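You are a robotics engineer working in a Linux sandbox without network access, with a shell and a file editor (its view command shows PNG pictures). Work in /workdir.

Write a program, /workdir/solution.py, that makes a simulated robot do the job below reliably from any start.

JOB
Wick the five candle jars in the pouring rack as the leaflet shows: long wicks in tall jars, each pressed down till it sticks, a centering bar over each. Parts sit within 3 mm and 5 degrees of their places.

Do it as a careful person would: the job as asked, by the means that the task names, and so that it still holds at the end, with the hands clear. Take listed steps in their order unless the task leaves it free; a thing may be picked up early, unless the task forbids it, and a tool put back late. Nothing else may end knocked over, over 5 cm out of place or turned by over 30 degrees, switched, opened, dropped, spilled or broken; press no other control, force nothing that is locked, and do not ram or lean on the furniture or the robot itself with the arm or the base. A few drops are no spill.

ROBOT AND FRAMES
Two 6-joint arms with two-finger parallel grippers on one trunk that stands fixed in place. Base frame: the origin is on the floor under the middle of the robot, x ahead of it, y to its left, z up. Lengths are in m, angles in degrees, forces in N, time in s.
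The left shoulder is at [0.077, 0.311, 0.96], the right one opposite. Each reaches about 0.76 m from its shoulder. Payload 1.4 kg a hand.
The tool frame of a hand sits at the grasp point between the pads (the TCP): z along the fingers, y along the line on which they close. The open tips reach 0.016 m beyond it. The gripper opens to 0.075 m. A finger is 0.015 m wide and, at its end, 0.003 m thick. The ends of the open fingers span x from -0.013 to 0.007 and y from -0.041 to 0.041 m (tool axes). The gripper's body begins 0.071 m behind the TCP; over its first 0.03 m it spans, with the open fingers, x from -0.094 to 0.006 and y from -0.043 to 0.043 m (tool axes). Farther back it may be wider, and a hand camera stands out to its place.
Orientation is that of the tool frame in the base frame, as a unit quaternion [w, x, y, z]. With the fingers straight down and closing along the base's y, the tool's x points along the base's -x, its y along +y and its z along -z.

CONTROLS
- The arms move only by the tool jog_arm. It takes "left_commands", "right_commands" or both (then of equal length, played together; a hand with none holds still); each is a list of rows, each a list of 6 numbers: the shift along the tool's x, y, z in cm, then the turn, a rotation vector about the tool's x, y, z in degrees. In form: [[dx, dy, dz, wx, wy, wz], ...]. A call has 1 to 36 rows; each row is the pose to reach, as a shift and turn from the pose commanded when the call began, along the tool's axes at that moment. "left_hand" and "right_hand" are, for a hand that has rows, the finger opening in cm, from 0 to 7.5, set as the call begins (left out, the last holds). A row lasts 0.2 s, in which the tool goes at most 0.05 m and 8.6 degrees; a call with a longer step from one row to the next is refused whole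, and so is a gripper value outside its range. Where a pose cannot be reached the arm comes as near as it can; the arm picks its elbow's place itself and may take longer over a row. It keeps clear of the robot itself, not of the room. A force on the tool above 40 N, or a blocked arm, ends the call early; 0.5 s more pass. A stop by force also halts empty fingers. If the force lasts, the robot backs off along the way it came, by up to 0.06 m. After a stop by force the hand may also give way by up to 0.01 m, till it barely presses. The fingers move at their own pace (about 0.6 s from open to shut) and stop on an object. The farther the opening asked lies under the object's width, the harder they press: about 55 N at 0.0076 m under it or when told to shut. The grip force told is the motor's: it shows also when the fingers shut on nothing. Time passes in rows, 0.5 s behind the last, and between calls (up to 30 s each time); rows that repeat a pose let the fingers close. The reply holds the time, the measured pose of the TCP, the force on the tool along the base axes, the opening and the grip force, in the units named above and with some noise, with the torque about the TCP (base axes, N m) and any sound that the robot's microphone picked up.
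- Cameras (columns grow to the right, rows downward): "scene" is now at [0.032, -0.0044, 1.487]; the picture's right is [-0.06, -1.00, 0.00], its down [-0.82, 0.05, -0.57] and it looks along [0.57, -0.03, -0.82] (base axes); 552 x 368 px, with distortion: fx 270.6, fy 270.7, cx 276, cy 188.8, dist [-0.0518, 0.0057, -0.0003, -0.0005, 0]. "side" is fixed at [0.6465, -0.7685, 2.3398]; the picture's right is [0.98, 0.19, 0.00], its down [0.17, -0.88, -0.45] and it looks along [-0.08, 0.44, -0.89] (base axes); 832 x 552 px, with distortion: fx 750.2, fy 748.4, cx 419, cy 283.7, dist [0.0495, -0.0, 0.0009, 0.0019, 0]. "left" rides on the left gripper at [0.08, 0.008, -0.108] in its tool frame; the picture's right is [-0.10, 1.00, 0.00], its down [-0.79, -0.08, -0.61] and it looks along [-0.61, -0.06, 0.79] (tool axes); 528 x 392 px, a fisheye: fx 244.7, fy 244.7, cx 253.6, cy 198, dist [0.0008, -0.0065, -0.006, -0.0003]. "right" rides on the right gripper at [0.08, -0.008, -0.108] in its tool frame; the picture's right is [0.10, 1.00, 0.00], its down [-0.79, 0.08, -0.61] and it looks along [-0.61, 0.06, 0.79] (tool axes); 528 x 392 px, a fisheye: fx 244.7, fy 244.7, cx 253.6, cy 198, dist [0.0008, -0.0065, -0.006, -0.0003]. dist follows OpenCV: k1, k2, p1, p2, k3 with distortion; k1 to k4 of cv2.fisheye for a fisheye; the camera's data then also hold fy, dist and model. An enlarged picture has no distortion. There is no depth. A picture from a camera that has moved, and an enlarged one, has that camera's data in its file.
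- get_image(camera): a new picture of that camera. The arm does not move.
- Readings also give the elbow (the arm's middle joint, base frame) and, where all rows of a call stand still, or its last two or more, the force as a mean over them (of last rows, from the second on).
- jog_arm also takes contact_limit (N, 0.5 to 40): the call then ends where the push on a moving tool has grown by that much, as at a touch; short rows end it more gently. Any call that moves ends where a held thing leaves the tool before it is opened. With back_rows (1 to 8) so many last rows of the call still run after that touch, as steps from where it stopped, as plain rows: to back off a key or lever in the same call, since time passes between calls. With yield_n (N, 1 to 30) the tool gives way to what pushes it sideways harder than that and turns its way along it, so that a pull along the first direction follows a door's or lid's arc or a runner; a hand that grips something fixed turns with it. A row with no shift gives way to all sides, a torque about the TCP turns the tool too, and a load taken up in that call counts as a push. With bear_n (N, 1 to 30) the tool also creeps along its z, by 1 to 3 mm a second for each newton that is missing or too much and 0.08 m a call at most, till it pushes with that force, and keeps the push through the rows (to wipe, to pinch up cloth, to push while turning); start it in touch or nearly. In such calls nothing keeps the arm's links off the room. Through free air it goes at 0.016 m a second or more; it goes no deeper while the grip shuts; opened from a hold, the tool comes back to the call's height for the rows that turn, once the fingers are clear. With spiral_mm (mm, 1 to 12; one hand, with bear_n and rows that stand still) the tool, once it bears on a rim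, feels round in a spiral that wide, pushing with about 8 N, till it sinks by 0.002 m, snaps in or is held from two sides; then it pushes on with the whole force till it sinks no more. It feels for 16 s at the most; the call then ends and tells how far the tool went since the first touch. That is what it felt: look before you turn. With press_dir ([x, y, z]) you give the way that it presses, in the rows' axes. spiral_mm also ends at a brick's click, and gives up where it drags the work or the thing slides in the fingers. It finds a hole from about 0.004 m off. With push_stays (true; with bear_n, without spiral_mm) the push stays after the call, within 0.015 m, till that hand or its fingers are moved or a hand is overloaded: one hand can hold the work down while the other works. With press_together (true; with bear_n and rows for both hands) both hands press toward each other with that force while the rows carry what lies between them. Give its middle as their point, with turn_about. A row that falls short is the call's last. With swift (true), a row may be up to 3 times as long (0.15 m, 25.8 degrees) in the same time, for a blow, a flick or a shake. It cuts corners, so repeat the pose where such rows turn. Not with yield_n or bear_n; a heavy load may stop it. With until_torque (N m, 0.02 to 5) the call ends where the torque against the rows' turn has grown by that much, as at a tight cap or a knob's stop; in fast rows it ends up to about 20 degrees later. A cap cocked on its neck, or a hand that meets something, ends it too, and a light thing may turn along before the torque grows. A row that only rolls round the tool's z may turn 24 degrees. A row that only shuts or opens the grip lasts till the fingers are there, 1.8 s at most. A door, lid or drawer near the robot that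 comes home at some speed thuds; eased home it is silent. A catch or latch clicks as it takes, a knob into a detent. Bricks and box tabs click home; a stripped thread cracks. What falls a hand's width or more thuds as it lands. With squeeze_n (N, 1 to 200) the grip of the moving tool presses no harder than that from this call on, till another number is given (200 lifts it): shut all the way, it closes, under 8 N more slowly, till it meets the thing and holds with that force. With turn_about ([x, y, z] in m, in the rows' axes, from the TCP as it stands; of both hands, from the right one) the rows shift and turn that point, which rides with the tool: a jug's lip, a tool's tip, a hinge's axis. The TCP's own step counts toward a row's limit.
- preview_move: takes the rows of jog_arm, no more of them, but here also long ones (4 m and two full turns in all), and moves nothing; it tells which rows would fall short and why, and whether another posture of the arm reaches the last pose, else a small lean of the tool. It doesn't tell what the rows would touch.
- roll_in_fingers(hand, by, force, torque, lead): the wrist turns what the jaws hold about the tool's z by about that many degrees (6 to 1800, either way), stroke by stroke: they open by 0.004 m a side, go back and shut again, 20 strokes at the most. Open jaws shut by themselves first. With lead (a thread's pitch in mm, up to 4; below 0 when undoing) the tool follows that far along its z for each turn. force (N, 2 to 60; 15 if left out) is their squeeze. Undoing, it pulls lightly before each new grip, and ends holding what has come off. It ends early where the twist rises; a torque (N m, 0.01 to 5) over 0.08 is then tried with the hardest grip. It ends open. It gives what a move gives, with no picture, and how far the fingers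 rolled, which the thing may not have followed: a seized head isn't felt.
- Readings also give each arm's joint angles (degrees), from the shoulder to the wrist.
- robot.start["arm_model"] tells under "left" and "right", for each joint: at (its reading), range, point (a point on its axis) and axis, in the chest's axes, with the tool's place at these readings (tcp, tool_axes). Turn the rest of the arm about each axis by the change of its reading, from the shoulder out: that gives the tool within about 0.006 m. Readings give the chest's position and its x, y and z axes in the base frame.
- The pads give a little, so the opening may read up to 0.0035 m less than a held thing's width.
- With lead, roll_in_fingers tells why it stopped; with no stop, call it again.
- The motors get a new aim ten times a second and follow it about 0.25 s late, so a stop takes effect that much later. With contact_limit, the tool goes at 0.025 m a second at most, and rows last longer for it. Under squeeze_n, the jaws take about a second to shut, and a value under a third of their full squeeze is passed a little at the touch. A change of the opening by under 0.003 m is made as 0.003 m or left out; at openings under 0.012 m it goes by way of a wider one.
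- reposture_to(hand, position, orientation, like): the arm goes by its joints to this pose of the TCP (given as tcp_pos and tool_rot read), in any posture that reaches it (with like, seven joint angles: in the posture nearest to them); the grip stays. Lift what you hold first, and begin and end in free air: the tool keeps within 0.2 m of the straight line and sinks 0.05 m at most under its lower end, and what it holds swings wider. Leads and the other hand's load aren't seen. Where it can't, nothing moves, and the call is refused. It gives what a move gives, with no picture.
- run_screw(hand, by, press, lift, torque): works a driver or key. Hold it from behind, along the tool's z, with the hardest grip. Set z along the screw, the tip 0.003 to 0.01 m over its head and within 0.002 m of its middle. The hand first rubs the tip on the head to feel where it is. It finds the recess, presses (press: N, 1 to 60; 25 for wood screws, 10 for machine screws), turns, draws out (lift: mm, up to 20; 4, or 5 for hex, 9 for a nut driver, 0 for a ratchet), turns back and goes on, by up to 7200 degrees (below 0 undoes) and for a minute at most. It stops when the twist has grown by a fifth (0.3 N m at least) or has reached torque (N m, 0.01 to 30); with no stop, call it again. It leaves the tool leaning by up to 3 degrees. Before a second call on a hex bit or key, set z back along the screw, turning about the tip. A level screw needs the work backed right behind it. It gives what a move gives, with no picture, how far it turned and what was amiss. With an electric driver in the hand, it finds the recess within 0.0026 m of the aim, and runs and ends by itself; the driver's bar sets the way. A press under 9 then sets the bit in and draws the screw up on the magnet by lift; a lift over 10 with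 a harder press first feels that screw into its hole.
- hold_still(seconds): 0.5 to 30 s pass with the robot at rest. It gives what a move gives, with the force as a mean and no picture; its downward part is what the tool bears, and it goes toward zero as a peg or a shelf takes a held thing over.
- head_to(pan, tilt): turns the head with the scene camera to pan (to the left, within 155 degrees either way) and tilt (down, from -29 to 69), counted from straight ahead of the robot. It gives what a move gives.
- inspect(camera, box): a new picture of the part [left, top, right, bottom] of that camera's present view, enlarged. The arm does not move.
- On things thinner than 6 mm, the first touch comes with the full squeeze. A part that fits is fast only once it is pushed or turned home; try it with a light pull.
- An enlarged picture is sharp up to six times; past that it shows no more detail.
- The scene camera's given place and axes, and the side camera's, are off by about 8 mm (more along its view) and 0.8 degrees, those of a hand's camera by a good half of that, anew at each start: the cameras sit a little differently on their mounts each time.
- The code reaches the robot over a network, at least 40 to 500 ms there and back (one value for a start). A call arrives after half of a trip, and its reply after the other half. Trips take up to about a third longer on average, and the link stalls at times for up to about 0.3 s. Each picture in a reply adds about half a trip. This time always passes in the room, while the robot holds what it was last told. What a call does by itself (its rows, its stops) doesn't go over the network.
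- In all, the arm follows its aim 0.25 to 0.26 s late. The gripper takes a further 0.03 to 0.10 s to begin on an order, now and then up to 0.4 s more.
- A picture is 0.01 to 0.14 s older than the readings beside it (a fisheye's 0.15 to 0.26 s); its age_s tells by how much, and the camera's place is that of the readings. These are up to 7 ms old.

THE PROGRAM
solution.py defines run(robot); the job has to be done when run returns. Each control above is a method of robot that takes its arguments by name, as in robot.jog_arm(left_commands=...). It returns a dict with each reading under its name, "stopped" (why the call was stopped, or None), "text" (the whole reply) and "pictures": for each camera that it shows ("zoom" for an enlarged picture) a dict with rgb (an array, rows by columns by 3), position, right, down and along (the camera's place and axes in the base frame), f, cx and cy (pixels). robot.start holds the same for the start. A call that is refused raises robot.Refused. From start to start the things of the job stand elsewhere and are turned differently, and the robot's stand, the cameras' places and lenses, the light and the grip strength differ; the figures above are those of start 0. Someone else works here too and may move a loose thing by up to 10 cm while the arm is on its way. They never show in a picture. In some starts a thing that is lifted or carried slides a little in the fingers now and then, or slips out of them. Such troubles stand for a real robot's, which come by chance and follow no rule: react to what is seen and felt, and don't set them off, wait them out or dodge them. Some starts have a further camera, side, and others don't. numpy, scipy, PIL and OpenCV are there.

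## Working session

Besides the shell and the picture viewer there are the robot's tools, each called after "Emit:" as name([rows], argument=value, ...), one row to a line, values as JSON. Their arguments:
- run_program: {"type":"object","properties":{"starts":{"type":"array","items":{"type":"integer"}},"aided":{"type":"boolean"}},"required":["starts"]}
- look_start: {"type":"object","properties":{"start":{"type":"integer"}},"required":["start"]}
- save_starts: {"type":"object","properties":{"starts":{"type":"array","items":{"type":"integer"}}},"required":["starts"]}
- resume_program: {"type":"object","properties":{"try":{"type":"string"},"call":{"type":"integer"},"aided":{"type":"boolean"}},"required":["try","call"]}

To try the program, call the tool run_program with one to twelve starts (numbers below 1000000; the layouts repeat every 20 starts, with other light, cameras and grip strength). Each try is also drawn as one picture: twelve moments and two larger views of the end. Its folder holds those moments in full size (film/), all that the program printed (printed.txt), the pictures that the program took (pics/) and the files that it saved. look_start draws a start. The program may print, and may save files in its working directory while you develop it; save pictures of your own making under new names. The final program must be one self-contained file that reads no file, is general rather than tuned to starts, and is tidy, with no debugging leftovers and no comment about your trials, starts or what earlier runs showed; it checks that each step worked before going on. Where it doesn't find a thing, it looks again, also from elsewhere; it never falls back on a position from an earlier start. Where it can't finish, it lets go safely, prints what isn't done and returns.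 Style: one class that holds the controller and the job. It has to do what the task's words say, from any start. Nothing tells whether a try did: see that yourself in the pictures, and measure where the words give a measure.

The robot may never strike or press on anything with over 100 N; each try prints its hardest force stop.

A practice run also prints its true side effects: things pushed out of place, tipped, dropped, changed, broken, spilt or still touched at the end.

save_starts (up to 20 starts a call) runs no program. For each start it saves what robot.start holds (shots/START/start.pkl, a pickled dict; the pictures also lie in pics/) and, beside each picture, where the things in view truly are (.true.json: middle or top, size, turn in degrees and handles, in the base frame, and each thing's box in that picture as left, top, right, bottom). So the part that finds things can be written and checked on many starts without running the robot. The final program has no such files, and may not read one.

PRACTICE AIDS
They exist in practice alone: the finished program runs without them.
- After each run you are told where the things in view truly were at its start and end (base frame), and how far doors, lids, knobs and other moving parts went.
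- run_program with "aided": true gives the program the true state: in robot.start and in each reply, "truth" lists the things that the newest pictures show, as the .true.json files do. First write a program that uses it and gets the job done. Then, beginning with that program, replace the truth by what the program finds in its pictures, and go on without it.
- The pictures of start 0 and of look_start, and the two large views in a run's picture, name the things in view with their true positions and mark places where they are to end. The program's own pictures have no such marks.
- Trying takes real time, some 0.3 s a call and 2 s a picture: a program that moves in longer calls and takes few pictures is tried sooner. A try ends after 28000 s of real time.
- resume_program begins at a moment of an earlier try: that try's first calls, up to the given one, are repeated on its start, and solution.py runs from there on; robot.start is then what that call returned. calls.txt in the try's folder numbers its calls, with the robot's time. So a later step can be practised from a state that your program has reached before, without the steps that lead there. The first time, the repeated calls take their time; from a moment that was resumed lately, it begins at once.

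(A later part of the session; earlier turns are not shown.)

```bash
cd /workdir && cat src/h_handle.py src/i_job.py
```

```text
    # ------------------------------------------------------------ handling

    def pick(self, move):
        """Grip a part as planned. Returns False if it is not quite as the plan took it to be."""
        hand, part, arm = move.hand, move.part, self.arms[move.hand]
        planned, name = self.where(part), part.name
        hold, up = inverse(planned) @ move.tool, way_out(move.tool)
        self.attempt, self.sounds = (hand, move.tool), []
        self.set_opening(hand, move.width + OPEN_BY)
        self.travel(hand, shifted(move.tool, up * PICK_RISE))
        for rise, within in ((PICK_RISE / 2, 1.5 * MM), (0, 1.2 * MM), (0, 0.8 * MM)):
            first = rise > 0
            view = self.check_length(hand, part) if first and part.kind == "wick" else self.look(hand, self.outline_of(part))
            found = self.track(view, part)
            if found is False:
                self.lose(part)
                raise RuntimeError(f"the {part.name} is not where it was")
            if found is None and first:
                raise RuntimeError(f"the {part.name} can't be seen from the {hand} hand")
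            if part.name != name or any(extent(twist_between(planned, self.where(part))) > (8 * MM, 5 * DEG)):
                self.back_off(hand)
                return False
            self.align(hand, shifted(self.where(part) @ hold, up * rise), within, 3 * MM if first else 1.5 * within)
        self.set_opening(hand, 0, squeeze_n=200 if part.kind == "wick" else 40)
        if not max(move.width - 4 * MM, 0.6 * MM) < arm.opening < move.width + 2 * MM:
            self.set_opening(hand, move.width + OPEN_BY)
            part.sure = False
            raise RuntimeError(f"the fingers missed the {part.name}")
        self.attach(part, hand)
        self.loosen(part, np.repeat([0.7 * MM, 1.5 * DEG], 3))
        arm.holding, arm.held_width = part, arm.opening
        return True

    def lift(self, hand):
        """Raise the held part clear of what stands close by, and see how it sits in the hand."""
        arm = self.arms[hand]
        skin, others = self.outline_of(arm.holding), self.obstacles()
        near = cKDTree(skin[:, :2]).query(others[:, :2])[0] < 0.02
        rise = max(0.025, others[near, 2].max(initial=0) - skin[:, 2].min() + 0.015)
        arm.trim[2] = 0
        self.steer(hand, self.within_reach(hand, shifted(self.where(hand)[None], UP * rise))[0], pace=0.008)
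        self.observe(hand, [arm.holding])

    def release(self, hand):
        """Take the load off the hand, open it and draw it away."""
        arm = self.arms[hand]
        part, tool = arm.holding, self.where(hand)
        self.attach(part, None)
        self.loosen(part, np.repeat([0.7 * MM, 1.0 * DEG], 3))
        arm.holding = None
        self.steer(hand, tool, push=0.4)
        self.set_opening(hand, arm.held_width + OPEN_BY + MM)
        self.back_off(hand)

    def tool_for(self, hand, pose, rise):
        """The best tool pose in which a hand can bring what it holds to `pose`, and its cost."""
        arm = self.arms[hand]
        cost, tools = self.rate_holds(hand, arm.holding, pose, inverse(arm.holding.pose)[None],
                                      arm.held_width + OPEN_BY, rise, self.obstacles())
        return cost[0], tools[0]

    def new_task(self, hand, seat, supports=()):
        """The task of lowering the held part onto `supports`; `seat` gives its pose at a height above them."""
        part = self.arms[hand].holding
        task = SimpleNamespace(hand=hand, part=part, seat=seat, supports=list(supports), eyes=[hand],
                               spin=nearest_spin(part, inverse(seat(0)) @ self.where(part)),
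                               lags=[(np.inf, 7 * MM)])
        task.rise = self.risen(task)
        return task

    def aim(self, task, rise):
        return task.seat(rise) @ task.spin @ inverse(task.part.pose)

    def risen(self, task):
        return self.where(task.part)[2, 3] - task.seat(0)[2, 3]

    def watch(self, task):
        """Look at the part and at what is to carry it, with each camera that sees them."""
        things = task.supports + [task.part]
        points = np.vstack([carry(task.seat(0), RING_ZONE) if thing is self.rack else self.outline_of(thing)
                            for thing in things])
        found = [self.observe(eye, things, points) for eye in task.eyes]
        for thing, results in zip(things, zip(*found)):
            if False in results and True not in results:
                if thing is task.part and thing.parent is None:
                    self.lose(thing)
                raise RuntimeError(f"the {thing.name} is not as it should be")

    def bring(self, task, rise):
        """Carry the held part to `rise` above its seat; again, if it has slid in the fingers."""
        hand = task.hand
        for _ in range(3):
            cost, tool = self.tool_for(hand, task.seat(0), rise)
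            if not np.isfinite(cost):
                break
            self.attempt = (hand, tool)
            task.spin, task.rise = inverse(task.seat(0)) @ tool @ task.part.pose, rise
            self.travel(hand, self.aim(task, rise))
            self.watch(task)
            if all(extent(twist_between(self.where(hand), self.aim(task, rise))) < (0.012, 5 * DEG)):
                return
        raise RuntimeError(f"the {task.part.name} can't be put down as it is held")

    def sink(self, task, target, step, within=None):
        """Lower the held part till it is `target` above its seat. Returns False if it is stopped before.

        The soft arm moves evenly only one way, so it is never raised here, only steered sideways
        to `within` of the seat's axis. It is stopped when it trails its command by more than it
        did higher up.
        """
        while (risen := self.risen(task)) > target + 0.7 * MM:
            usual = max(lag for height, lag in task.lags if height > risen + 3 * MM)
            if risen - task.rise > usual + 4.5 * MM:
                return False
            task.lags.append((risen, risen - task.rise))
            task.rise -= np.clip(risen - target, 1.5 * MM, step)
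            for _ in range(3):
                self.steer(task.hand, self.aim(task, task.rise), pace=0.005, rest=1)
                if within is None or self.risen(task) - task.rise > usual:
                    break
                miss = twist_between(self.where(task.part), task.seat(task.rise) @ task.spin)
                self.trim_by(task.hand, miss, [0.45, 0.45, 0, 0.3, 0.3, 0.3])
                if np.linalg.norm(miss[:2]) < within:
                    break
        return True

    def touch_down(self, task):
        """Lower the held part till it rests."""
        self.sink(task, -0.015, 0.004)

    def note_slide(self, task, give=0.0):
        """A part can't be below its seat: what it seems to be, beyond `give`, it has slid in the fingers."""
        part, slid = task.part, max(-self.risen(task) - give, 0)
        part.pose = shifted(part.pose, slid * UP @ self.where(part.parent)[:3, :3])
        self.loosen(part, [0, 0, min(slid, 2 * MM), 0, 0, 0])
        return slid

    def put_down(self, hand, pose, blind=False):
        """Put the held part on the board; `blind` if it isn't seen in the hand."""
        task = self.new_task(hand, lambda rise: shifted(pose, UP * rise))
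        task.eyes = [] if blind else [hand]
        self.bring(task, 0.02 + 0.015 * blind)
        self.sink(task, 0.008, 0.006, 2 * MM)
        self.touch_down(task)
        self.note_slide(task, MM)
        self.release(hand)
        if abs(tilt_of(pose) - tilt_of(settled(task.part, pose))) > 5 * DEG:
            self.add_part(task.part, settled(task.part, self.where(task.part)), np.repeat(NUDGE, 3))
        task.eyes = [hand]
        self.watch(task)
        self.rest_on_bench(task.part)

    def post_watch(self, task, height):
        """Have the free hand look from the side at the part as it comes `height` above its seat."""
        hand, middle = OTHER[task.hand], task.seat(height)[:3, 3]
        radius = JAR_RADIUS + 0.002 if task.part.kind == "jar" else 0.004
        points = np.vstack([circle_edge(radius, z, 8, middle=middle)[:, :3] for z in (0.002, 0.008, 0.014)])
        tools = self.vantages(hand, points.mean(0), (0.27, 0.33, 0.4), (20, 35, 50, 60))
        busy = [self.aim(task, rise) for rise in (0, max(height + 0.02, PICK_RISE))]
        if len(tools):
            tools = tools[self.gap_to_other_arm(hand, tools, busy) > 0.035]
        if len(tools):
            hidden, eyes = self.screens(), (tools @ self.arms[hand].mount)[:, :3, 3]
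            aside = unit(np.cross(UP, middle - self.camera(task.hand)[0][:3, 3]))
            scores = (np.abs(unit(middle - eyes) @ aside) - 1.5 * np.linalg.norm(middle - eyes, axis=1)
                      - 2 * np.array([hidden(eye, points).mean() for eye in eyes]))
            for tool in tools[np.argsort(-scores)[:8]]:
                legs, back = self.plan_path(hand, tool), self.way_home(hand, tool)
                if legs and back and self.gap_to_other_arm(hand, waypoints(legs + back, tool), busy).min() > 0.02:
                    self.run_legs(hand, legs)
                    self.set_opening(hand, 0.075)
                    task.eyes.insert(0, hand)
                    self.watch(task)
                    return

    def bear_down(self, task, forces, wobble=0.0):
        """Bear on the held part with each of the forces, then circle by `wobble`. Tells if the arm was stopped."""
        hand, arm = task.hand, self.arms[task.hand]
        rows, task.rise = [arm.command], 0
        for force in forces:
            command = nudged(self.command_for(hand, self.aim(task, 0), force), arm.trim)
            rows += between(rows[-1], command, 0.008, 2 * DEG)
        if wobble:
            rows += [shifted(command, shift) for shift in circle_edge(wobble, 0, 10)[:, :3]]
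        stopped = self.jog(hand, rows[1:] + [command] * 2)
        self.check_grip(hand)
        return bool(stopped)

    def press_home(self, task):
        """Press the held wick ever harder, till it snaps in, slides in the fingers or stalls the arm."""
        for force in PRESS_FORCES:
            if self.sounds[-1:] == [SNAP]:
                break
            if self.bear_down(task, [force]):
                force = 0
                break
            if self.note_slide(task, 2.5 * MM + GIVE * force) > 3 * MM:
                break
        self.bear_down(task, np.linspace(0.6 * force, 0.5, 3))
        self.note_slide(task, MM)

    def sticks(self, task, station):
        """Pull lightly at the held wick, and tell whether its jar comes along."""
        hand, jar, tool = task.hand, self.stations[station]["jar"], self.aim(task, 0)
        for pull in np.arange(1, 12, 0.5):
            self.steer(hand, tool, -pull, rest=1)
            if self.risen(task) > 4 * MM:
                break
        self.loosen(jar, [0.7 * MM, 0.7 * MM, 4 * MM, DEG, DEG, 0])
        self.watch(task)
        task.rise = self.risen(task)
        stuck = self.where(jar)[2, 3] - self.place_of("jar", station)[2, 3] > task.rise / 2
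        self.touch_down(task)
        self.loosen(jar, [0.7 * MM, 0.7 * MM, 10 * MM, DEG, DEG, 0])
        self.register(jar, station)
        return stuck

    def seat_part(self, task, station, mouth, effort):
        """One try at lowering the held part into its seat, whose mouth is that high. Tells if it is home."""
        kind = task.part.kind
        below, step, within = ENTRY[kind]
        task.lags = [(np.inf, (7 + 2 * effort) * MM)]
        if self.sink(task, mouth + 0.007, 0.01, 1.5 * MM):
            self.watch(task)
            if self.sink(task, mouth - below, step, within) and kind != "wick":
                self.sink(task, min(mouth - below, 0.007) if kind == "bar" else mouth, 0.005, 2 * MM)
                self.touch_down(task)
        if kind == "wick" and self.risen(task) < 6 * MM:
            self.press_home(task)
            return self.sounds[-1:] == [SNAP] or self.sticks(task, station)
        if kind != "wick" and 1.2 * MM < self.risen(task) < {"jar": 0.016, "bar": 0.008}[kind]:
            self.bear_down(task, [3 + 1.5 * effort], (2 + effort) * MM)
            self.bear_down(task, [2])
        return self.risen(task) < 2 * MM

    def insert(self, hand, station):
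        """Put the held part in its place at a station."""
        part, placed = self.arms[hand].holding, self.stations[station]
        kind, depth = part.kind, self.way_in(part.kind, station)
        mouth = JAR_FLOOR - RECESS_FLOOR if kind == "wick" else depth      # where the way gets narrow
        task = self.new_task(hand, lambda rise: self.place_of(kind, station, rise), placed.values() or [self.rack])
        if not self.has_entered(part, station):
            self.lift(hand)
            self.doubted = station
            self.bring(task, depth + 0.018)
        self.doubted = station
        self.post_watch(task, depth)
        for effort in range(4):
            if self.seat_part(task, station, mouth, effort):
                break
            if kind == "bar" and self.risen(task) < depth / 2:
                mouth = BAR_UNDERSIDE       # it is on the wick: only its feet can still catch
            task.rise = max(mouth, self.risen(task)) + 0.018
            self.steer(hand, self.aim(task, task.rise), pace=0.006)
        else:
            raise RuntimeError(f"the {part.name} doesn't go into its place")
        self.note_slide(task, MM)
        self.release(hand)
        self.loosen(self.rack, [0.3 * MM, 0.3 * MM, 0, 0, 0, 0.1 * DEG])
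        self.watch(task)
        if not self.sits_well(part, station):
            self.confirm([*task.supports, part], 2)
        if not self.sits_well(part, station) or self.sounds[-1:] == [POP]:
            raise RuntimeError(f"the {part.name} doesn't sit well")
        self.register(part, station)
        self.doubted = None

    def sits_well(self, part, station):
        return all(self.seat_error(part, station) < ((4 if part.kind == "wick" else 2.8) * MM, 4 * DEG))

    def register(self, part, station):
        """Note that a part is in its place, where it can hardly move any more."""
        placed = self.stations[station]
        support, seat = self.rack, self.seat(part.kind, station)
        if part.kind == "wick":
            support, seat = placed["jar"], frame(UP * RECESS_FLOOR)
        aside, tilt, part.play = {"jar": (0.35 * MM, 0.15 * DEG, (MM, 1.5 * DEG)),
                                  "wick": (0.35 * MM, 0.7 * DEG, (0.3 * MM, 0.7 * DEG)),
                                  "bar": (1.5 * MM, 0.7 * DEG, NUDGE)}[part.kind]
        self.attach(part, support)
        self.constrain(part, support, seat @ nearest_spin(part, inverse(seat) @ part.pose),
                       [aside, aside, 0.3 * MM, tilt, tilt, 10])
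        placed[part.kind] = part

    # ------------------------------------------------------------ the job

    def fill(self, kind, station):
        """Bring a part to its place at a station, by way of the board where it needs another grip."""
        for _ in range(6):
            if not self.spares(kind, station):
                return
            move = self.plan_move(kind, station)
            if self.pick(move):
                if move.stop is None:
                    self.insert(move.hand, station)
                    print(f"the {move.part.name} is in place at ring {station + 1}")
                    return
                self.lift(move.hand)
                self.put_down(move.hand, move.stop)
        raise RuntimeError(f"no {kind} got to ring {station + 1}")

    def empty_hand(self, hand):
        """Leave a held part in the seat that it has entered, or else put it on the board."""
        part = self.arms[hand].holding
        if not any(self.has_entered(part, station) for station in range(5)):
            self.lift(hand)
            for attitude in (np.eye(3), self.where(part)[:3, :3]):
                cost, pose = min(((self.tool_for(hand, pose, 0.02)[0], pose) for pose in self.laid_down(part, attitude)),
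                                 key=lambda option: option[0])
                if np.isfinite(cost) and self.failures["put down"] < 4:
                    self.failures["put down"] += 1
                    self.put_down(hand, pose, blind=self.failures["put down"] > 2)
                    self.failures["put down"] = 0
                    return
            pose = resting(part, self.where(part)[:3, :3], np.array([*self.where(part)[:2, 3], BOARD]))
            self.touch_down(self.new_task(hand, lambda rise: shifted(pose, UP * rise)))
        self.failures["put down"] = 0
        self.release(hand)

    def trace_fall(self):
        """See whether a part that slipped over its station has dropped into it; else it is lost."""
        part, self.fallen = self.fallen, None
        for station, placed in enumerate(self.stations):
            if len(placed) == KINDS.index(part.kind):
                seat, pose = self.place_of(part.kind, station), self.where(part)
                if np.linalg.norm((seat - pose)[:2, 3]) < 0.025:
                    self.add_part(part, seat @ level_frame((0, 0, 0), yaw_of(inverse(seat) @ pose)),
                                  [4 * MM, 4 * MM, 3 * MM, 7 * DEG, 7 * DEG, 7 * DEG])
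                    if self.confirm([part], 2)[0]:
                        return
        self.lose(part)

    def check_station(self, station):
        """Look whether all at a station is still in its place; what isn't has to be done again."""
        placed = self.stations[station]
        things = [self.rack, *placed.values()]
        found = self.confirm(things, 1)
        if not found[0]:
            self.find_rack()
        if not found[0] or not all(self.sits_well(part, station) for part in placed.values()):
            found = self.confirm(things, 2)
        fine = True
        for part, there in zip(things[1:], found[1:]):
            covered = part.kind != "bar" and "bar" in placed and found[-1]
            loose = part.kind == "wick" and station == self.doubted and self.sounds[-1:] == [POP]
            fine = fine and (there or covered) and not loose and self.sits_well(part, station)
            if not fine:
                print(f"the {part.name} at ring {station + 1} is out of place")
                self.attach(placed.pop(part.kind), None)
                part.play = NUDGE
                if not there:
                    self.lose(part)
        return fine

    def put_right(self):
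        """After a mishap: empty the hands, and find out where everything is."""
        for hand in HANDS:
            if self.arms[hand].holding is not None:
                self.empty_hand(hand)
        if self.attempt is not None:
            hand, self.attempt = self.attempt[0], None
            self.back_off(hand)
        if self.fallen is not None:
            self.trace_fall()
        if self.doubted is not None:
            self.check_station(self.doubted)
            self.doubted = None
        self.search()

    def next_step(self):
        """The kind and station of the next part to place, or None."""
        for (number, kind), station in itertools.product(enumerate(KINDS), STATION_ORDER):
            if (len(self.stations[station]) == number and self.failures[kind, station] < PATIENCE
                    and self.spares(kind, station)):
                return kind, station
        return None

    def work(self):
        """Take step after step, till all is in place and checked or nothing more can be done."""
        surveyed = False
        while self.failures[None] < 2 * PATIENCE:
            step = None
            try:
                if not surveyed:
                    self.survey()
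                    surveyed = True
                self.put_right()
                step = self.next_step()
                if step is not None:
                    self.fill(*step)
                    self.attempt = None
                elif all([self.check_station(station) for station in range(5)]):
                    return
                else:
                    self.failures[None] += 2
            except (RuntimeError, ValueError, self.robot.Refused) as error:
                self.note_failure(step, error, 1 if surveyed else 5)

    def note_failure(self, step, error, weight):
        print(error)
        self.failures[step] += weight
        if self.attempt is not None:
            self.mishaps.append(self.attempt)

    def finish(self):
        """Let go, clear the hands, and tell what isn't done."""
        for hand, _ in itertools.product(HANDS, range(4)):
            try:
                if self.arms[hand].holding is not None:
                    self.empty_hand(hand)
                self.park(hand)
            except (RuntimeError, ValueError, self.robot.Refused) as error:
                print(error)
        undone = [f"{kind} at ring {station + 1}" for kind in KINDS
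                  for station, placed in enumerate(self.stations) if kind not in placed]
        print("Not done: " + ", ".join(undone) if undone else "All five jars are wicked and have their bars.")


def run(robot):
    wicker = CandleWicker(robot)
    wicker.work()
    wicker.finish()
```

```bash
cd /workdir && cat src/e_move.py src/d_track.py
```

```text
    # ------------------------------------------------------------ moving

    def jog(self, hand, commands, **options):
        """Send an arm through commanded poses. Returns why it stopped early, or None."""
        arm = self.arms[hand]
        for first in range(0, len(commands), 24):
            batch, into = commands[first:first + 24], inverse(arm.command)
            rows = [(twist_between(np.eye(4), into @ pose) / np.repeat([0.01, DEG], 3)).tolist()
                    for pose in batch]
            self.reply = self.robot.jog_arm(**{f"{hand}_commands": rows}, **options)
            for side in HANDS:
                self.note_motion(side, self.reading(side))
                self.arms[side].opening = self.reply[f"{side}_width"]
            arm.command, self.unrest = batch[-1], 0.35
            heard = self.reply["text"].partition("heard:")[2]
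            self.sounds += [sound for sound in (SNAP, POP) if sound in heard]
            if self.reply["stopped"]:
                for each in self.arms.values():
                    each.command = each.reading
                return self.reply["stopped"]
        return None

    def set_opening(self, hand, opening, **options):
        opening = min(opening, 0.075)
        if opening == 0 or abs(opening - self.arms[hand].opening) > 1.5 * MM:
            self.jog(hand, [self.arms[hand].command], **{f"{hand}_hand": 100 * opening}, **options)

    def reading_for(self, hand, tool):
        """What the arm has to read for its tool to be truly at this pose."""
        reading = tool
        for _ in range(3):
            reading = reading @ inverse(self.true_tool(hand, reading)[0]) @ tool
        return reading

    def command_for(self, hand, tool, push=0.0):
        """The command that brings the soft arm to a tool pose, pressing down with `push` N."""
        arm, reading = self.arms[hand], self.reading_for(hand, tool)
        joints = backward(arm, reading[None])[0][0]
        nominal, points, axes = forward(arm, joints)
        force = UP * ((arm.holding.weight if arm.holding else 0) - push)
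        torques = (np.cross(nominal[:3, 3] - points, force) * axes).sum(1)
        return forward(arm, joints + torques / STIFFNESS)[0] @ inverse(nominal) @ reading

    def follow(self, hand, commands):
        """Send an arm through commands that should neither stop it nor cost it its load."""
        stopped = self.jog(hand, commands)
        self.check_grip(hand)
        if stopped:
            raise RuntimeError(f"the {hand} arm was stopped: {stopped}")

    def steer(self, hand, tool, push=0.0, pace=0.012, rest=0):
        """Move straight to a nearby tool pose. Returns the twist by which it was missed."""
        arm = self.arms[hand]
        command = nudged(self.command_for(hand, tool, push), arm.trim)
        self.follow(hand, between(arm.command, command, pace, 4 * DEG) + [command] * rest)
        return twist_between(self.where(hand), tool)

    def trim_by(self, hand, miss, gains):
        """Add a share of a miss to the correction for the joints' friction."""
        trim = self.arms[hand].trim + miss * gains
        self.arms[hand].trim = np.r_[capped(trim[:3], 0.012), capped(trim[3:], 2 * DEG)]

    def align(self, hand, tool, within, height):
        """Steer to a tool pose until the hand is within the given distances of it."""
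        for grace in 1.15 ** np.arange(10):
            miss = self.steer(hand, tool)
            aside, off, askew = np.linalg.norm(miss[:2]), abs(miss[2]), np.linalg.norm(miss[3:])
            if max(aside / within, off / height, askew / (0.8 * DEG)) < grace and max(aside, off) < 4 * MM:
                return
            self.trim_by(hand, miss, np.repeat([0.8 if aside > 1.5 * MM else 0.5,
                                                0.7 * (off > 0.7 * height),
                                                0.6 * (askew > 0.5 * DEG)], [2, 1, 3]) / grace ** 0.5)
        raise RuntimeError(f"the {hand} hand doesn't get to its place")

    def check_grip(self, hand):
        arm = self.arms[hand]
        part = arm.holding
        if part is not None and arm.opening < max(arm.held_width - 4 * MM, 0.6 * MM):
            self.attach(part, None)
            arm.holding, self.fallen = None, part
            raise RuntimeError(f"the {part.name} slipped out of the {hand} hand")

    def joints_for(self, hand, tools):
        """Joint angles for a stack of true tool poses, and how much room the limits leave."""
        arm = self.arms[hand]
        own = self.state[arm.states]
        joints, bend = backward(arm, shifted(tools, -own[BASE][:3]))
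        read = joints - own[OFFSET]
        room = np.minimum(read - arm.limits[:, 0], arm.limits[:, 1] - read).min(1)
        return joints, np.minimum(room, (bend - LEAST_BEND) / 2)

    def arm_balls(self, hand, tool):
        """Balls (x, y, z, radius) that cover an arm with its tool at this pose."""
        points = forward(self.arms[hand], self.joints_for(hand, tool[None])[0][0])[1]
        links = np.vstack([np.linspace(points[k], points[k + 1], 4) for k in (1, 2, 3)])
        return np.vstack([np.c_[links, np.full(len(links), 0.055)],
                          np.c_[carry(tool, HAND_BALLS[:, :3]), HAND_BALLS[:, 3]]])

    def gap_to_other_arm(self, hand, tools, others=None):
        """How far the arm stays from the other one, as it stands or at the given tool poses."""
        other = OTHER[hand]
        theirs = np.vstack([self.arm_balls(other, tool) for tool in others or [self.where(other)]])
        own = np.array([self.arm_balls(hand, tool) for tool in tools])
        return (np.linalg.norm(own[:, :, None, :3] - theirs[:, :3], axis=3)
                - own[:, :, None, 3] - theirs[:, 3]).min(axis=(1, 2))

    def obstacles(self, but=()):
        """Surface points of all known things, save the given and the held ones."""
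        return np.vstack([np.zeros((0, 3))] + [
            self.outline_of(part) for part in self.parts
            if part.parent not in HANDS and not any(part is other for other in but)])

    def room_gaps(self, points, farthest):
        """How far points stay above the bench, and from what stands behind it and the robot's body.

        Nothing is taken to stand close behind `farthest`, the x of a place that is known to be free.
        """
        floor, back = BOARD, 0.57 if self.rack is None else self.where(self.rack)[0, 3] + 0.07
        if self.board is not None:
            pose = self.where(self.board)
            over = (np.abs(carry(inverse(pose), points)[..., :2]) < np.array(BOARD_HALF) + 2 * MM).all(-1)
            floor, back = np.where(over, BOARD, TABLE), pose[0, 3] + BOARD_HALF[0] + 0.02
        (x, y, z), shoulder = np.moveaxis(points, -1, 0), self.arms["left"].points[0]
        return z - floor, np.min([max(back, farthest + 0.043) + 0.2 * (z - BOARD) - x,
                                  np.maximum(x - STAND_FRONT, z - STAND_TOP),
                                  np.hypot(x - shoulder[0], np.abs(y) - shoulder[1]) - SHOULDER_RADIUS], axis=0)

    def path_gaps(self, hand, path, obstacles):
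        """How far the hand, and what it holds, stay from everything at each pose of a path."""
        arm = self.arms[hand]
        points, gaps = hand_corners(arm.opening), hand_gaps(path, arm.opening, obstacles, 0.03)
        if arm.holding is not None:
            load = carry(arm.holding.pose, arm.holding.skin)
            points = np.vstack([points, load])
            gaps = np.minimum(gaps, cKDTree(obstacles).query(carry(path, load))[0].min(1) - 3 * MM)
        above, around = self.room_gaps(carry(path, points), path[[0, -1], 0, 3].max() + 0.007)
        return np.minimum(gaps, np.minimum(above, around).min(1))

    def tool_at(self, hand, joints):
        arm = self.arms[hand]
        return shifted(forward(arm, joints)[0], self.state[arm.states[BASE]][:3])

    def within_reach(self, hand, tools):
        """The poses, changed where need be so that no joint comes to its end."""
        arm = self.arms[hand]
        low, high = (arm.limits + [2 * DEG, -2 * DEG]).T + self.state[arm.states[OFFSET]]
        return np.array([tool if room > 2 * DEG else self.tool_at(hand, np.clip(joints, low, high))
                         for tool, joints, room in zip(tools, *self.joints_for(hand, tools))])

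    def plan_path(self, hand, goal, start=None):
        """The lowest free way to a tool pose, as legs up, across and down; none if there is no way."""
        start, obstacles = self.where(hand) if start is None else start, self.obstacles()
        ends = np.array([start, goal])
        joints = self.joints_for(hand, ends)[0]
        count = int(max(np.abs(joints[1] - joints[0]).max() / (2 * DEG),
                        np.linalg.norm(goal[:3, 3] - start[:3, 3]) / 0.008)) + 2
        sweep = np.array([start] + [self.tool_at(hand, angles) for angles in np.linspace(*joints, count)[1:-1]] + [goal])
        end_gaps = np.minimum(self.path_gaps(hand, ends, obstacles) - 1.5 * MM, 0.016)
        best = (-0.008, [])
        for height in np.arange(0, 0.22, 0.015) + min(start[2, 3], goal[2, 3]):
            across = sweep.copy()
            across[:, 2, 3] = np.maximum(np.linspace(start[2, 3], goal[2, 3], count), height)
            moved = np.abs(across - sweep)[:, 2, 3] > MM
            if moved.any():
                across[moved] = self.within_reach(hand, across[moved])
            legs = [between(start, across[0], 0.008, 2 * DEG), list(across),
                    between(across[-1], goal, 0.008, 2 * DEG)]
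            path = np.array(sum(legs, []))
            away = np.linalg.norm((path[:, None, :3, 3] - ends[:, :3, 3])[..., :2], axis=2)
            away += 0.2 * np.linalg.norm(path[:, None, :3, :3] - ends[:, :3, :3], axis=(2, 3))
            wanted = np.minimum((end_gaps + 0.4 * away).min(1), 0.016)
            spare = (self.path_gaps(hand, path, obstacles) - wanted).min()
            best = max(best, (spare, legs), key=lambda option: option[0])
            if spare >= 0:
                break
        return best[1]

    def way_home(self, hand, start=None):
        """The legs by which a hand gets back to its own side, well above everything."""
        side = 1 if hand == "left" else -1
        return self.plan_path(hand, tool_frame([0.29, side * 0.44, BOARD + 0.22], side * 20 * DEG, 0), start)

    def park(self, hand):
        """Take a hand home; the other one first, if it is in the way."""
        if self.gap_to_other_arm(hand, waypoints(self.way_home(hand), self.where(hand))).min() < 0.01:
            self.run_legs(OTHER[hand], self.way_home(OTHER[hand]))
        self.run_legs(hand, self.way_home(hand))

    def travel(self, hand, goal):
        """Go to a tool pose by a free way. The other arm is parked if that crosses its own way home."""
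        other, legs = OTHER[hand], self.plan_path(hand, goal)
        theirs = waypoints(self.way_home(other), self.where(other))
        if legs and self.gap_to_other_arm(hand, waypoints(legs, shifted(goal, -UP * PICK_RISE)), theirs).min() < 0.02:
            self.park(other)
            legs = self.plan_path(hand, goal)
        self.run_legs(hand, legs)

    def travel_to_best(self, hand, tools, scores):
        """Go to the best of some tool poses that has a free way to it. Returns its index, or None."""
        for index in np.argsort(-scores)[:8]:
            if self.plan_path(hand, tools[index]):
                self.travel(hand, tools[index])
                return index
        return None

    def run_legs(self, hand, legs):
        arm = self.arms[hand]
        if not legs:
            raise RuntimeError(f"there is no free way for the {hand} hand")
        for leg in legs:
            if any(extent(twist_between(self.where(hand), leg[-1])) > (5 * MM, 1.5 * DEG)):
                self.recall_command(hand)
                commands = [arm.command]
                for tool in leg[2:-1:3] + leg[-1:]:
                    commands += between(commands[-1], self.command_for(hand, tool),
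                                        0.03 if arm.holding else 0.042, 7.5 * DEG)
                arm.trim = np.zeros(6)
                self.follow(hand, commands[1:] + commands[-1:])
        self.recall_command(hand)

    def recall_command(self, hand):
        """The robot never tells its command; in free air, that is off the readings by friction alone."""
        arm = self.arms[hand]
        drift = twist_between(arm.command, self.command_for(hand, self.where(hand)))
        friction = np.r_[capped(drift[:3], 7 * MM), capped(drift[3:], 0.9 * DEG)]
        arm.command = nudged(arm.command, drift - 0.8 * friction)

    def back_off(self, hand):
        """Raise open fingers from whatever lies between them."""
        tool = self.where(hand)
        if tool[2, 3] < BOARD + 0.15:
            self.steer(hand, self.within_reach(hand, shifted(tool[None], PICK_RISE * way_out(tool)))[0])

    def vantages(self, hand, target, distances, leans, height=0.0):
        """Free tool poses from which the camera sees a point clear of the fingers."""
        arm = self.arms[hand]
        sight = np.array([-np.sin(14 * DEG), 0, np.cos(14 * DEG)])
        tools = np.array([tool_frame(target, heading, lean * DEG) @ frame(-arm.mount[:3, 3] - distance * sight)
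                          for heading in np.arange(24) * 15 * DEG for lean in leans for distance in distances])
        tools = tools[(self.joints_for(hand, tools)[1] > 6 * DEG) & (tools[:, 2, 3] > BOARD + height)]
        above, around = self.room_gaps(carry(tools, hand_corners(0.075)), target[0])
        free = np.minimum(np.minimum(above, around).min(1), hand_gaps(tools, 0.075, self.obstacles(), 0.03))
        return tools[free > 0.018]

    def calibrate_camera(self, hand):
        """Find how the camera sits on its hand, from the fingers at two openings."""
        for opening in (0.04, 0.075):
            self.set_opening(hand, opening)
            fingers = SimpleNamespace(kind="fingers", swatch=np.zeros((0, 3)),
                                      edges=numbered(finger_edges(self.arms[hand].opening)))
            view = self.look(hand, carry(self.where(hand), fingers.edges[fingers.edges[:, 2] > -0.025, :3]))
            fit = self.fit_known(view, hand, fingers)
            if fit is None or fit.quality < FAIR_FIT:
                return False
            self.absorb(hand, hand, fit)
        return True

    def track(self, view, part, slacks=(NUDGE, SLIDE)):
        """Update a part from a view, allowing for it having moved by each of `slacks` in turn.

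        Returns True if it was found, False if it is missing, None if it is out of sight.
        """
        fit, moved = self.fit_known(view, part), part.play
        if fit is None or fit.share < {"rack": 0.06, "wick": 0.15}.get(part.kind, 0.25):
            return None
        freedom = np.array([1, 1, 0.1, 0.1, 0.1, 1]) if part.flat else 1
        seated = part.parent is not None and part.parent not in HANDS
        for slack in slacks[:1] if seated and part.kind == "wick" else slacks:
            if fit.quality < (0.55 if seated else SURE_FIT if slack is NUDGE else 0.65) or fit.strain > 15:
                wider = self.fit_known(view, part, slack=np.repeat(slack, 3) * freedom)
                if wider and wider.quality > fit.quality + 0.08 and wider.share > 0.7 * fit.share:
                    fit, moved = wider, part.play if slack is NUDGE else slack
        discoloured = part.parent is None and part.grips and colour_error(view, fit) > 0.15
        if fit.quality < (0.8 if discoloured else FAIR_FIT):
            return False
        self.loosen(part, np.repeat([0.03 * MM, 0.02 * DEG], 3) * freedom)
        states = self.arms[view.hand].states[PLAY]
        for share in (0.1, 0.25, 0.5, 1, 2):
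            if self.surprise(view.hand, part, fit) > 25:
                if not slacks:
                    return False
                self.loosen(part, share * np.repeat(moved, 3) * freedom)
                self.covariance[states, states] += (2 * share * PLAY_SPREAD) ** 2 * (part.parent != view.hand)
        self.absorb(view.hand, part, fit)
        return True

    def outline_of(self, part):
        return carry(self.where(part), part.skin)

    def observe(self, hand, parts, points=None):
        """Look closely at some parts; tell for each what `track` found."""
        if points is None:
            points = np.vstack([self.outline_of(part) for part in parts])
        view = self.look(hand, points)
        return [self.track(view, part) for part in parts]

    def check_length(self, hand, wick):
        """Look closely whether a wick is a short or a long one, and correct it."""
        view = self.look(hand, np.vstack([carry(self.where(wick), model.skin) for model in self.models["wick"]]))
        fits = [self.fit_known(view, wick, model, slack=np.repeat([MM, DEG], 3)) for model in self.models["wick"]]
        if all(fits):
            best = max(fits, key=lambda fit: evidence(view, fit) + 3 * (fit.part.size == wick.size))
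            vars(wick).update(vars(best.part))
        return view

    def rest_on_bench(self, part):
        """If a part stands level at about the height of the board or table, it stands on it."""
        pose = self.where(part)
        gap = self.edge_gap(pose[:3, 3])
        top = BOARD if gap > 0 else TABLE
        if tilt_of(pose) < (2 if abs(gap) < 0.03 else 4) * DEG and abs(pose[2, 3] - top) < 4 * MM:
            self.constrain(part, None, level_frame([*pose[:2, 3], top], yaw_of(pose)),
                           [1, 1, (0.3 if gap > 0 else 0.8) * MM, 0.15 * DEG, 0.15 * DEG, 10])
            part.flat = gap > 0.035
```

```bash
cd /workdir && cat src/f_find.py
```

```text
    # ------------------------------------------------------------ finding

    def look_over(self, hand, middle, half, distances):
        """A picture of a patch of the bench, from a side from which it wasn't seen before."""
        arm = self.arms[hand]
        patch = middle + np.array(list(itertools.product(*[np.linspace(-h, h, 5) for h in half], (0, 0.07))))
        tools = self.vantages(hand, middle + UP * 0.02, distances, (0, 10, 20, 30), height=0.15)
        if not len(tools):
            return None
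        cameras, tips = tools @ arm.mount, project(arm.lens, arm.mount, np.zeros(3))
        pixels = np.array([project(arm.lens, camera, patch) for camera in cameras])
        shown = (np.abs(pixels - [arm.lens["cx"], arm.lens["cy"]]) < LENS_FIELD).all(2) & (pixels[..., 1] < tips[1])
        shown &= ~hidden_by_stand(cameras[:, None, :3, 3], patch)
        sights = middle - cameras[:, :3, 3]
        distance, sights, novelty = np.linalg.norm(sights, axis=1), unit(sights), 0.7
        for spot, sight in self.looked_at:
            if np.linalg.norm(spot - middle) < 0.06:
                novelty = np.minimum(novelty, np.linalg.norm(sights - sight, axis=1))
        joints = self.joints_for(hand, np.r_[tools, self.where(hand)[None]])[0]
        scores = (4 * shown.mean(1) + 3 * novelty - 2 * distance - np.abs(np.arccos(-sights[:, 2]) - 28 * DEG)
                  - 0.1 * np.abs(joints[:-1] - joints[-1]).max(1))
        best = self.travel_to_best(hand, tools, scores)
        if best is None:
            return None
        self.looked_at.append((middle, sights[best]))
        self.set_opening(hand, 0.075)
        return self.look(hand, patch)

    def hands_for(self, point):
        """Both hands, the nearer one first."""
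        return HANDS if point[1] > 0 else HANDS[::-1]

    def scan(self, view, camera, part, pose, shifts, shrink):
        """How well a part's outline and colour fit as it is shifted over the bench, and its share in view."""
        seen = self.seen_edges(view, camera, part, pose, None)
        if len(seen.points) < 15:
            return np.zeros(len(shifts)), 0
        every, swatch = 1 + len(seen.points) // (60 if part.grips else 150), swatch_of(part, pose)
        points, count = np.vstack([swatch, seen.points[::every]]), len(swatch)
        moves = self.pixel_slopes(view, camera, pose, points)[:, :, :2].astype(np.float32)
        pixels = project(view.picture, camera, points)[:, None].astype(np.float32) + shifts @ moves.swapaxes(1, 2)
        colour = 0.3 + 0.7 * (off_colour(view, part, pose, pixels[:count]) == 0).mean(0)
        return colour * outline_scores(view, pixels[count:], seen.normals[::every], shrink), seen.share

    def likely_poses(self, view, part, poses, shifts, shrink, count, allowed=lambda spots: 1):
        """The best-fitting of the given poses, each shifted over the bench; none close to a better one."""
        camera, found, chosen = self.camera(view.hand)[0], [], []
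        for pose in poses:
            scores, share = self.scan(view, camera, part, pose, shifts, shrink)
            middles = carry(pose, UP * part.height / 2) + np.pad(shifts, ((0, 0), (0, 1)))
            scores *= min(1, share + 0.3) * allowed(middles)
            for _ in range(3):
                best = scores.argmax()
                found.append((scores[best], middles[best], shifted(pose, [*shifts[best], 0])))
                scores[np.abs(shifts - shifts[best]).max(1) < 0.02] = 0
        for score, middle, pose in sorted(found, key=lambda option: -option[0]):
            if score > 0.12 and all(np.linalg.norm(middle - other) > 0.015 for other, _ in chosen):
                chosen.append((middle, pose))
                if len(chosen) == count:
                    break
        return [pose for _, pose in chosen]

    def spot_rack(self, hand, middle):
        """Look for the rack round a point of the bench and enter it. Tells whether it was found."""
        view = self.look_over(hand, middle, (0.16, 0.32), (0.42, 0.46, 0.5))
        if view is None:
            return False
        rack, camera = self.rack or new_part("rack"), self.camera(hand)[0]
        poses = [level_frame(middle + [*shift, height], yaw * DEG) for shift in square_grid(0.12, 0.12)
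                 for height in (-0.02, 0, 0.02) for yaw in range(0, 180, 3)]
        spread = np.diag(np.repeat([0.012, 2.5 * DEG], 3) ** 2)

        def best_fit(guesses):
            fits = [self.match(view, camera, rack, pose, spread, self.screens(but=rack)) for pose in guesses]
            return max(filter(None, fits), key=lambda fit: fit.quality * min(1, fit.share + 0.3), default=None)

        shrink = int(np.clip(view.picture["f"] / 60, 2, 4))
        fit = best_fit(self.likely_poses(view, rack, poses, square_grid(0.06, 0.005), shrink, 5))
        if fit is not None:     # the rings all look alike: try it shifted by whole rings as well
            fit = best_fit(fit.pose @ frame(ring_seat(index)) for index in range(5))
        if fit is not None:
            view = self.look(hand, carry(fit.pose, rack.skin))
            fit = best_fit(fit.pose @ frame(UP * height) for height in (-0.01, 0, 0.01))
        if fit is None or fit.quality < FAIR_FIT - 0.03 * sum(map(bool, self.stations)):
            return False
        if self.rack is not None and fit.pose[:3, 0] @ self.where(rack)[:3, 0] < 0:
            fit.pose = fit.pose @ level_frame((0, 0, 0), np.pi)
        self.add_part(rack, level_frame([*fit.pose[:2, 3], BOARD], yaw_of(fit.pose)),
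                      [0.05, 0.05, 0.2 * MM, 0.1 * DEG, 0.1 * DEG, 0.2])
        self.absorb(hand, rack, fit)
        self.rack = rack
        return True

    def find_rack(self):
        """Look for the rack where it was last, or else straight ahead, and to both sides of that."""
        middle = np.array([0.52, 0, BOARD]) if self.rack is None else self.where(self.rack)[:3, 3]
        tries = itertools.product((0, -0.1, 0.1), HANDS[::-1])
        if not any(self.spot_rack(hand, middle + [-0.4 * abs(aside), aside, 0]) for aside, hand in tries):
            raise RuntimeError("the rack was not found")

    def study_rack(self, hand, count):
        """Look at the rack from widely differing postures, to learn the arm's errors."""
        arm, visited, missed = self.arms[hand], [], 0
        for number in range(count):
            seats = sorted(carry(self.where(self.rack), [ring_seat(index) for index in range(5)]),
                           key=lambda seat: np.linalg.norm(seat - arm.points[0]))
            tools = self.vantages(hand, seats[1 + number % 2], (0.3, 0.36), (-10, 5, 20, 35), height=0.17)
            joints = self.joints_for(hand, tools)[0] * [2, 1, 1, 1.5, 2, 0.6]
            if visited:
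                scores = np.min([np.linalg.norm(joints - old, axis=1) for old in visited], axis=0)
            else:
                scores = -np.abs(joints[:, 4:]).sum(1) - tools[:, 2, 2]
            best = self.travel_to_best(hand, tools, scores)
            if best is not None:
                visited.append(joints[best])
                missed = 0 if self.observe(hand, [self.rack])[0] else missed + 1
                if missed > 1:
                    self.find_rack()

    def find_board(self):
        """Find the board under the rack, from its edges in the pictures of both hands."""
        board, views = self.board or new_part("board"), []
        middle = np.array([*self.where(self.rack)[:2, 3], BOARD]) - [0.06, 0, 0]
        for hand, side in (("left", 1), ("right", -1)):
            view = self.look_over(hand, middle + [0, side * 0.24, 0], (0.22, 0.22), (0.42, 0.46, 0.5))
            if view is not None:
                views.append((view, self.camera(hand)[0]))
        shifts, best = square_grid(0.02, 0.002), (0.35, None)
        for shift, yaw in itertools.product(square_grid(0.12, 0.04), np.arange(-3, 3.1, 0.5) * DEG):
            pose = level_frame(middle + [*shift, 0], yaw)
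            scores = sum(np.multiply(*self.scan(view, camera, board, pose, shifts, 2)) for view, camera in views)
            best = max(best, (np.max(scores), shifted(pose, [*shifts[np.argmax(scores)], 0])),
                       key=lambda option: option[0])
        if best[1] is None:
            return False
        self.add_part(board, best[1], [2 * MM, 2 * MM, 0.1 * MM, 0.05 * DEG, 0.05 * DEG, 0.5 * DEG])
        self.board = board
        return True

    def edge_gap(self, points):
        """How far points lie inside the board's edge (below 0: outside)."""
        return (BOARD_HALF - np.abs(carry(inverse(self.where(self.board)), points)[..., :2])).min(-1)

    def claim_edges(self, view, parts):
        """Mark the edges of known parts in a view, so that they don't count for another part."""
        camera = self.camera(view.hand)[0]
        for part in parts:
            seen = self.seen_edges(view, camera, part, self.where(part), self.screens(but=part))
            along = seen.normals[:, ::-1] * [1, -1] * view.picture["f"] / 100
            ends = np.stack([seen.pixels - along, seen.pixels + along], axis=1)
            cv2.polylines(view.free, list(np.round(ends).astype(np.int32)), False, 0, 3)
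        view.maps = {}

    def fit_guess(self, view, model, pose, propped):
        """Fit a part near a guessed pose. Unless `propped`, it lies flat or on the board's edge."""
        camera, middle = self.camera(view.hand)[0], carry(pose, UP * model.height / 2)
        gap, sight = self.edge_gap(middle), unit(middle - camera[:3, 3])
        askew, flat = 8 * DEG < tilt_of(pose) < 60 * DEG, abs(gap) > 0.04 and not propped
        if flat and askew:
            return None
        foot = TABLE if gap < -0.01 or (askew and gap < 0.04) else BOARD - 0.004 * (gap < 0.01)
        pose = shifted(pose, sight / sight[2] * (foot + 0.012 * propped - carry(pose, model.skin)[:, 2].min()))
        spread = np.diag([2.5 * MM, 2.5 * MM, 1.2 * MM, 0.7 * DEG, 0.7 * DEG, 4 * DEG] if flat else
                         [4 * MM] * 3 + [6 * DEG] * 3) ** 2
        spread[:3, :3] += propped * np.outer(sight, sight) * 0.02 ** 2
        return self.match(view, camera, model, pose, spread, self.screens())

    def guesses(self, view, model, middle, effort):
        """Fits of a model in a view of the bench round `middle`.

        From an effort of 1 on it may have fallen over, from 2 on it may lie on other things.
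        """
        thin = model.kind == "wick"
        margin = 0.04 * effort if thin else 0.1 + 0.06 * effort
        back = self.where(self.board)[0, 3] + BOARD_HALF[0] + 0.06 * (not thin) + 0.02 * effort
        front = STAND_FRONT + (0.035 if thin else 0.015)

        def allowed(spots):
            return (self.edge_gap(spots) > -margin) & (spots[:, 0] > front) & (spots[:, 0] < back)

        fits = []
        for roll, yaws in attitudes(model.kind, effort > 0):
            poses = [resting(model, turn(UP * yaw * DEG) @ turn([roll * DEG, 0, 0]), middle + [*shift, 0])
                     for yaw in yaws for shift in square_grid(0.11, 0.11)]
            shrink = {"jar": 3, "bar": 2, "wick": 2 if roll else 1}[model.kind]
            shifts = square_grid(0.055, (1 + shrink) * 0.6 * MM)
            fits += [self.fit_guess(view, model, pose, effort > 1)
                     for pose in self.likely_poses(view, model, poses, shifts, shrink, 4 if roll else 7, allowed)]
        return list(filter(None, fits))

    def find_parts(self, view, models, middle, effort):
        """Enter the new parts that a view shows, each after a closer look."""
        hand, camera = view.hand, self.camera(view.hand)[0]
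        self.claim_edges(view, self.parts)
        fits = sum((self.guesses(view, model, middle, effort) for model in models), [])
        for _ in range(12):
            fits = sorted((fit for fit in fits if merit(view, fit) > 0.42), key=lambda fit: -merit(view, fit))
            if not fits:
                break
            sights = unit(np.array([carry(fit.pose, fit.part.swatch).mean(0) for fit in fits]) - camera[:3, 3])
            same = np.linalg.norm(sights - sights[0], axis=1) < 3 * DEG
            rivals = [(fit, model) for fit in list(itertools.compress(fits, same))[:6]
                      for model in (self.models["wick"] if fit.part.kind == "wick" else [fit.part])]
            fits = list(itertools.compress(fits, ~same))
            close = self.look(hand, np.vstack([carry(fit.pose, model.skin) for fit, model in rivals]))
            self.claim_edges(close, self.parts)
            rivals = [self.refine(close, self.camera(hand)[0], model, fit.pose, fit.expected, fit.spread, 7,
                                  self.screens()) for fit, model in rivals]
            best = max((fit for fit in rivals if fit and merit(close, fit) > 0.45),
                       key=lambda fit: evidence(close, fit), default=None)
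            if best is not None and merit(close, best) > 0.52:
                self.claim_edges(view, [self.enter(hand, best, merit(close, best))])

    def enter(self, hand, fit, belief):
        """Enter a newly found part."""
        part = copy.copy(fit.part)
        part.sure = belief > SURE_FIT - 0.05 and tilt_of(fit.pose) < 30 * DEG
        if not part.sure:
            self.looked_at.append((fit.pose[:3, 3], unit(fit.pose[:3, 3] - fit.camera[:3, 3])))
        self.add_part(part, fit.pose, 2 * np.sqrt(np.diag(fit.spread)))
        self.absorb(hand, part, fit)
        self.rest_on_bench(part)
        if part.round:          # its spin is free: set it so that its y axis is level
            level = inverse(part.pose)[:2, 2]
            part.pose = part.pose @ level_frame((0, 0, 0), np.arctan2(level[1], level[0]))
        return part

    def verify(self, part):
        """Look at a doubtful find from other sides, and forget it if it isn't there."""
        middle, doubts = np.array([*self.where(part)[:2, 3], BOARD]), 0
        for hand in self.hands_for(middle) * 2:
            view = self.look_over(hand, middle, (0.06, 0.06), (0.3, 0.36))
            fit = view and self.fit_known(view, part, slack=np.repeat(NUDGE, 3))
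            if fit and fit.share > 0.6:
                self.claim_edges(view, [other for other in self.parts if other is not part])
                if merit(view, fit) > FAIR_FIT and self.track(view, part):
                    self.rest_on_bench(part)
                    break
                doubts += 1 + (merit(view, fit) < 0.35)
                if doubts > 1:
                    self.forget(part)
                    break
        part.sure = True

    def verify_finds(self):
        for part in self.loose_parts():
            if not part.sure:
                self.verify(part)

    def forget(self, part):
        self.parts = [known for known in self.parts if known is not part]

    def lose(self, part):
        """Forget a part that is not where it was, and note where to look for it."""
        self.leads.append(np.array([*self.where(part)[:2, 3], BOARD]))
        self.forget(part)

    def loose_parts(self):
        return [part for part in self.parts if part.kind in KINDS and part.parent is None]

    def lacking(self):
        """The models of which fewer parts are known than the job takes."""
        short_of = self.wanted - Counter(part.name for part in self.parts)
        return [model for kind in KINDS for model in self.models[kind] if short_of[model.name]]

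    def tiles(self):
        """The middles of patches that cover the board and its surroundings, right side first."""
        spots = [(-1, -3), (1, -3), (1, -1), (-1, -1), (-1, 1), (1, 1), (1, 3), (-1, 3)]
        return list(carry(self.where(self.board), [(0.115 * x, 0.11 * y, 0) for x, y in spots]))

    def search_patch(self, middle, models, effort):
        """Check on the known parts in a patch of the bench, and enter new ones."""
        views = (self.look_over(hand, middle, (0.15, 0.15), (0.36, 0.42)) for hand in self.hands_for(middle))
        view = next(filter(None, views), None)
        if view is None:
            return
        self.track(view, self.rack, ())
        for part in self.loose_parts():
            found = self.track(view, part, ())
            if found is False and self.observe(view.hand, [part])[0] is False:
                self.lose(part)
            elif found and effort and part.kind == "wick" and any(model.kind == "wick" for model in models):
                self.check_length(view.hand, part)
        self.find_parts(view, models, middle, effort)

    def search(self):
        """Look for what is missing: round its last place first, then everywhere, from ever new sides."""
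        self.verify_finds()
        for effort in (1, 1, 2):
            places = self.leads[-3:] + sorted(self.tiles(), key=lambda tile: min(
                (np.linalg.norm(tile - lead) for lead in self.leads), default=0))
            for middle in places:
                if self.lacking():
                    self.search_patch(middle, self.lacking(), effort)
                    self.verify_finds()
        for model in self.lacking():
            print(f"a {model.name} was not found")
        self.wanted &= Counter(part.name for part in self.parts)
        self.leads = []

    def confirm(self, parts, times):
        """Look at some parts from new sides; tell for each whether it is there.

        It goes on till each has been found that many times, four looks at the most.
        """
        middle, votes = self.where(parts[-1])[:3, 3], np.zeros(len(parts))
        for hand in self.hands_for(middle) * 2:
            view = self.look_over(hand, middle, (0.045, 0.045), (0.3, 0.36))
            if view is not None:
                votes += [{True: 1, None: 0, False: -0.6}[self.track(view, part)] for part in parts]
            if votes.min() >= times:
                break
        return votes > 0

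    def survey(self):
        """Find the rack, learn the arms' errors on it, and find the board and the parts."""
        for hand in HANDS:
            if not self.calibrate_camera(hand):
                self.park(hand)
                self.calibrate_camera(hand)
        self.park("left")
        self.find_rack()
        for hand in HANDS[::-1]:
            self.study_rack(hand, 6)
        if not any(self.find_board() for _ in range(3)):
            raise RuntimeError("the board was not found")
        for middle in self.tiles():
            self.search_patch(middle, sum(self.models.values(), []), 0)
```

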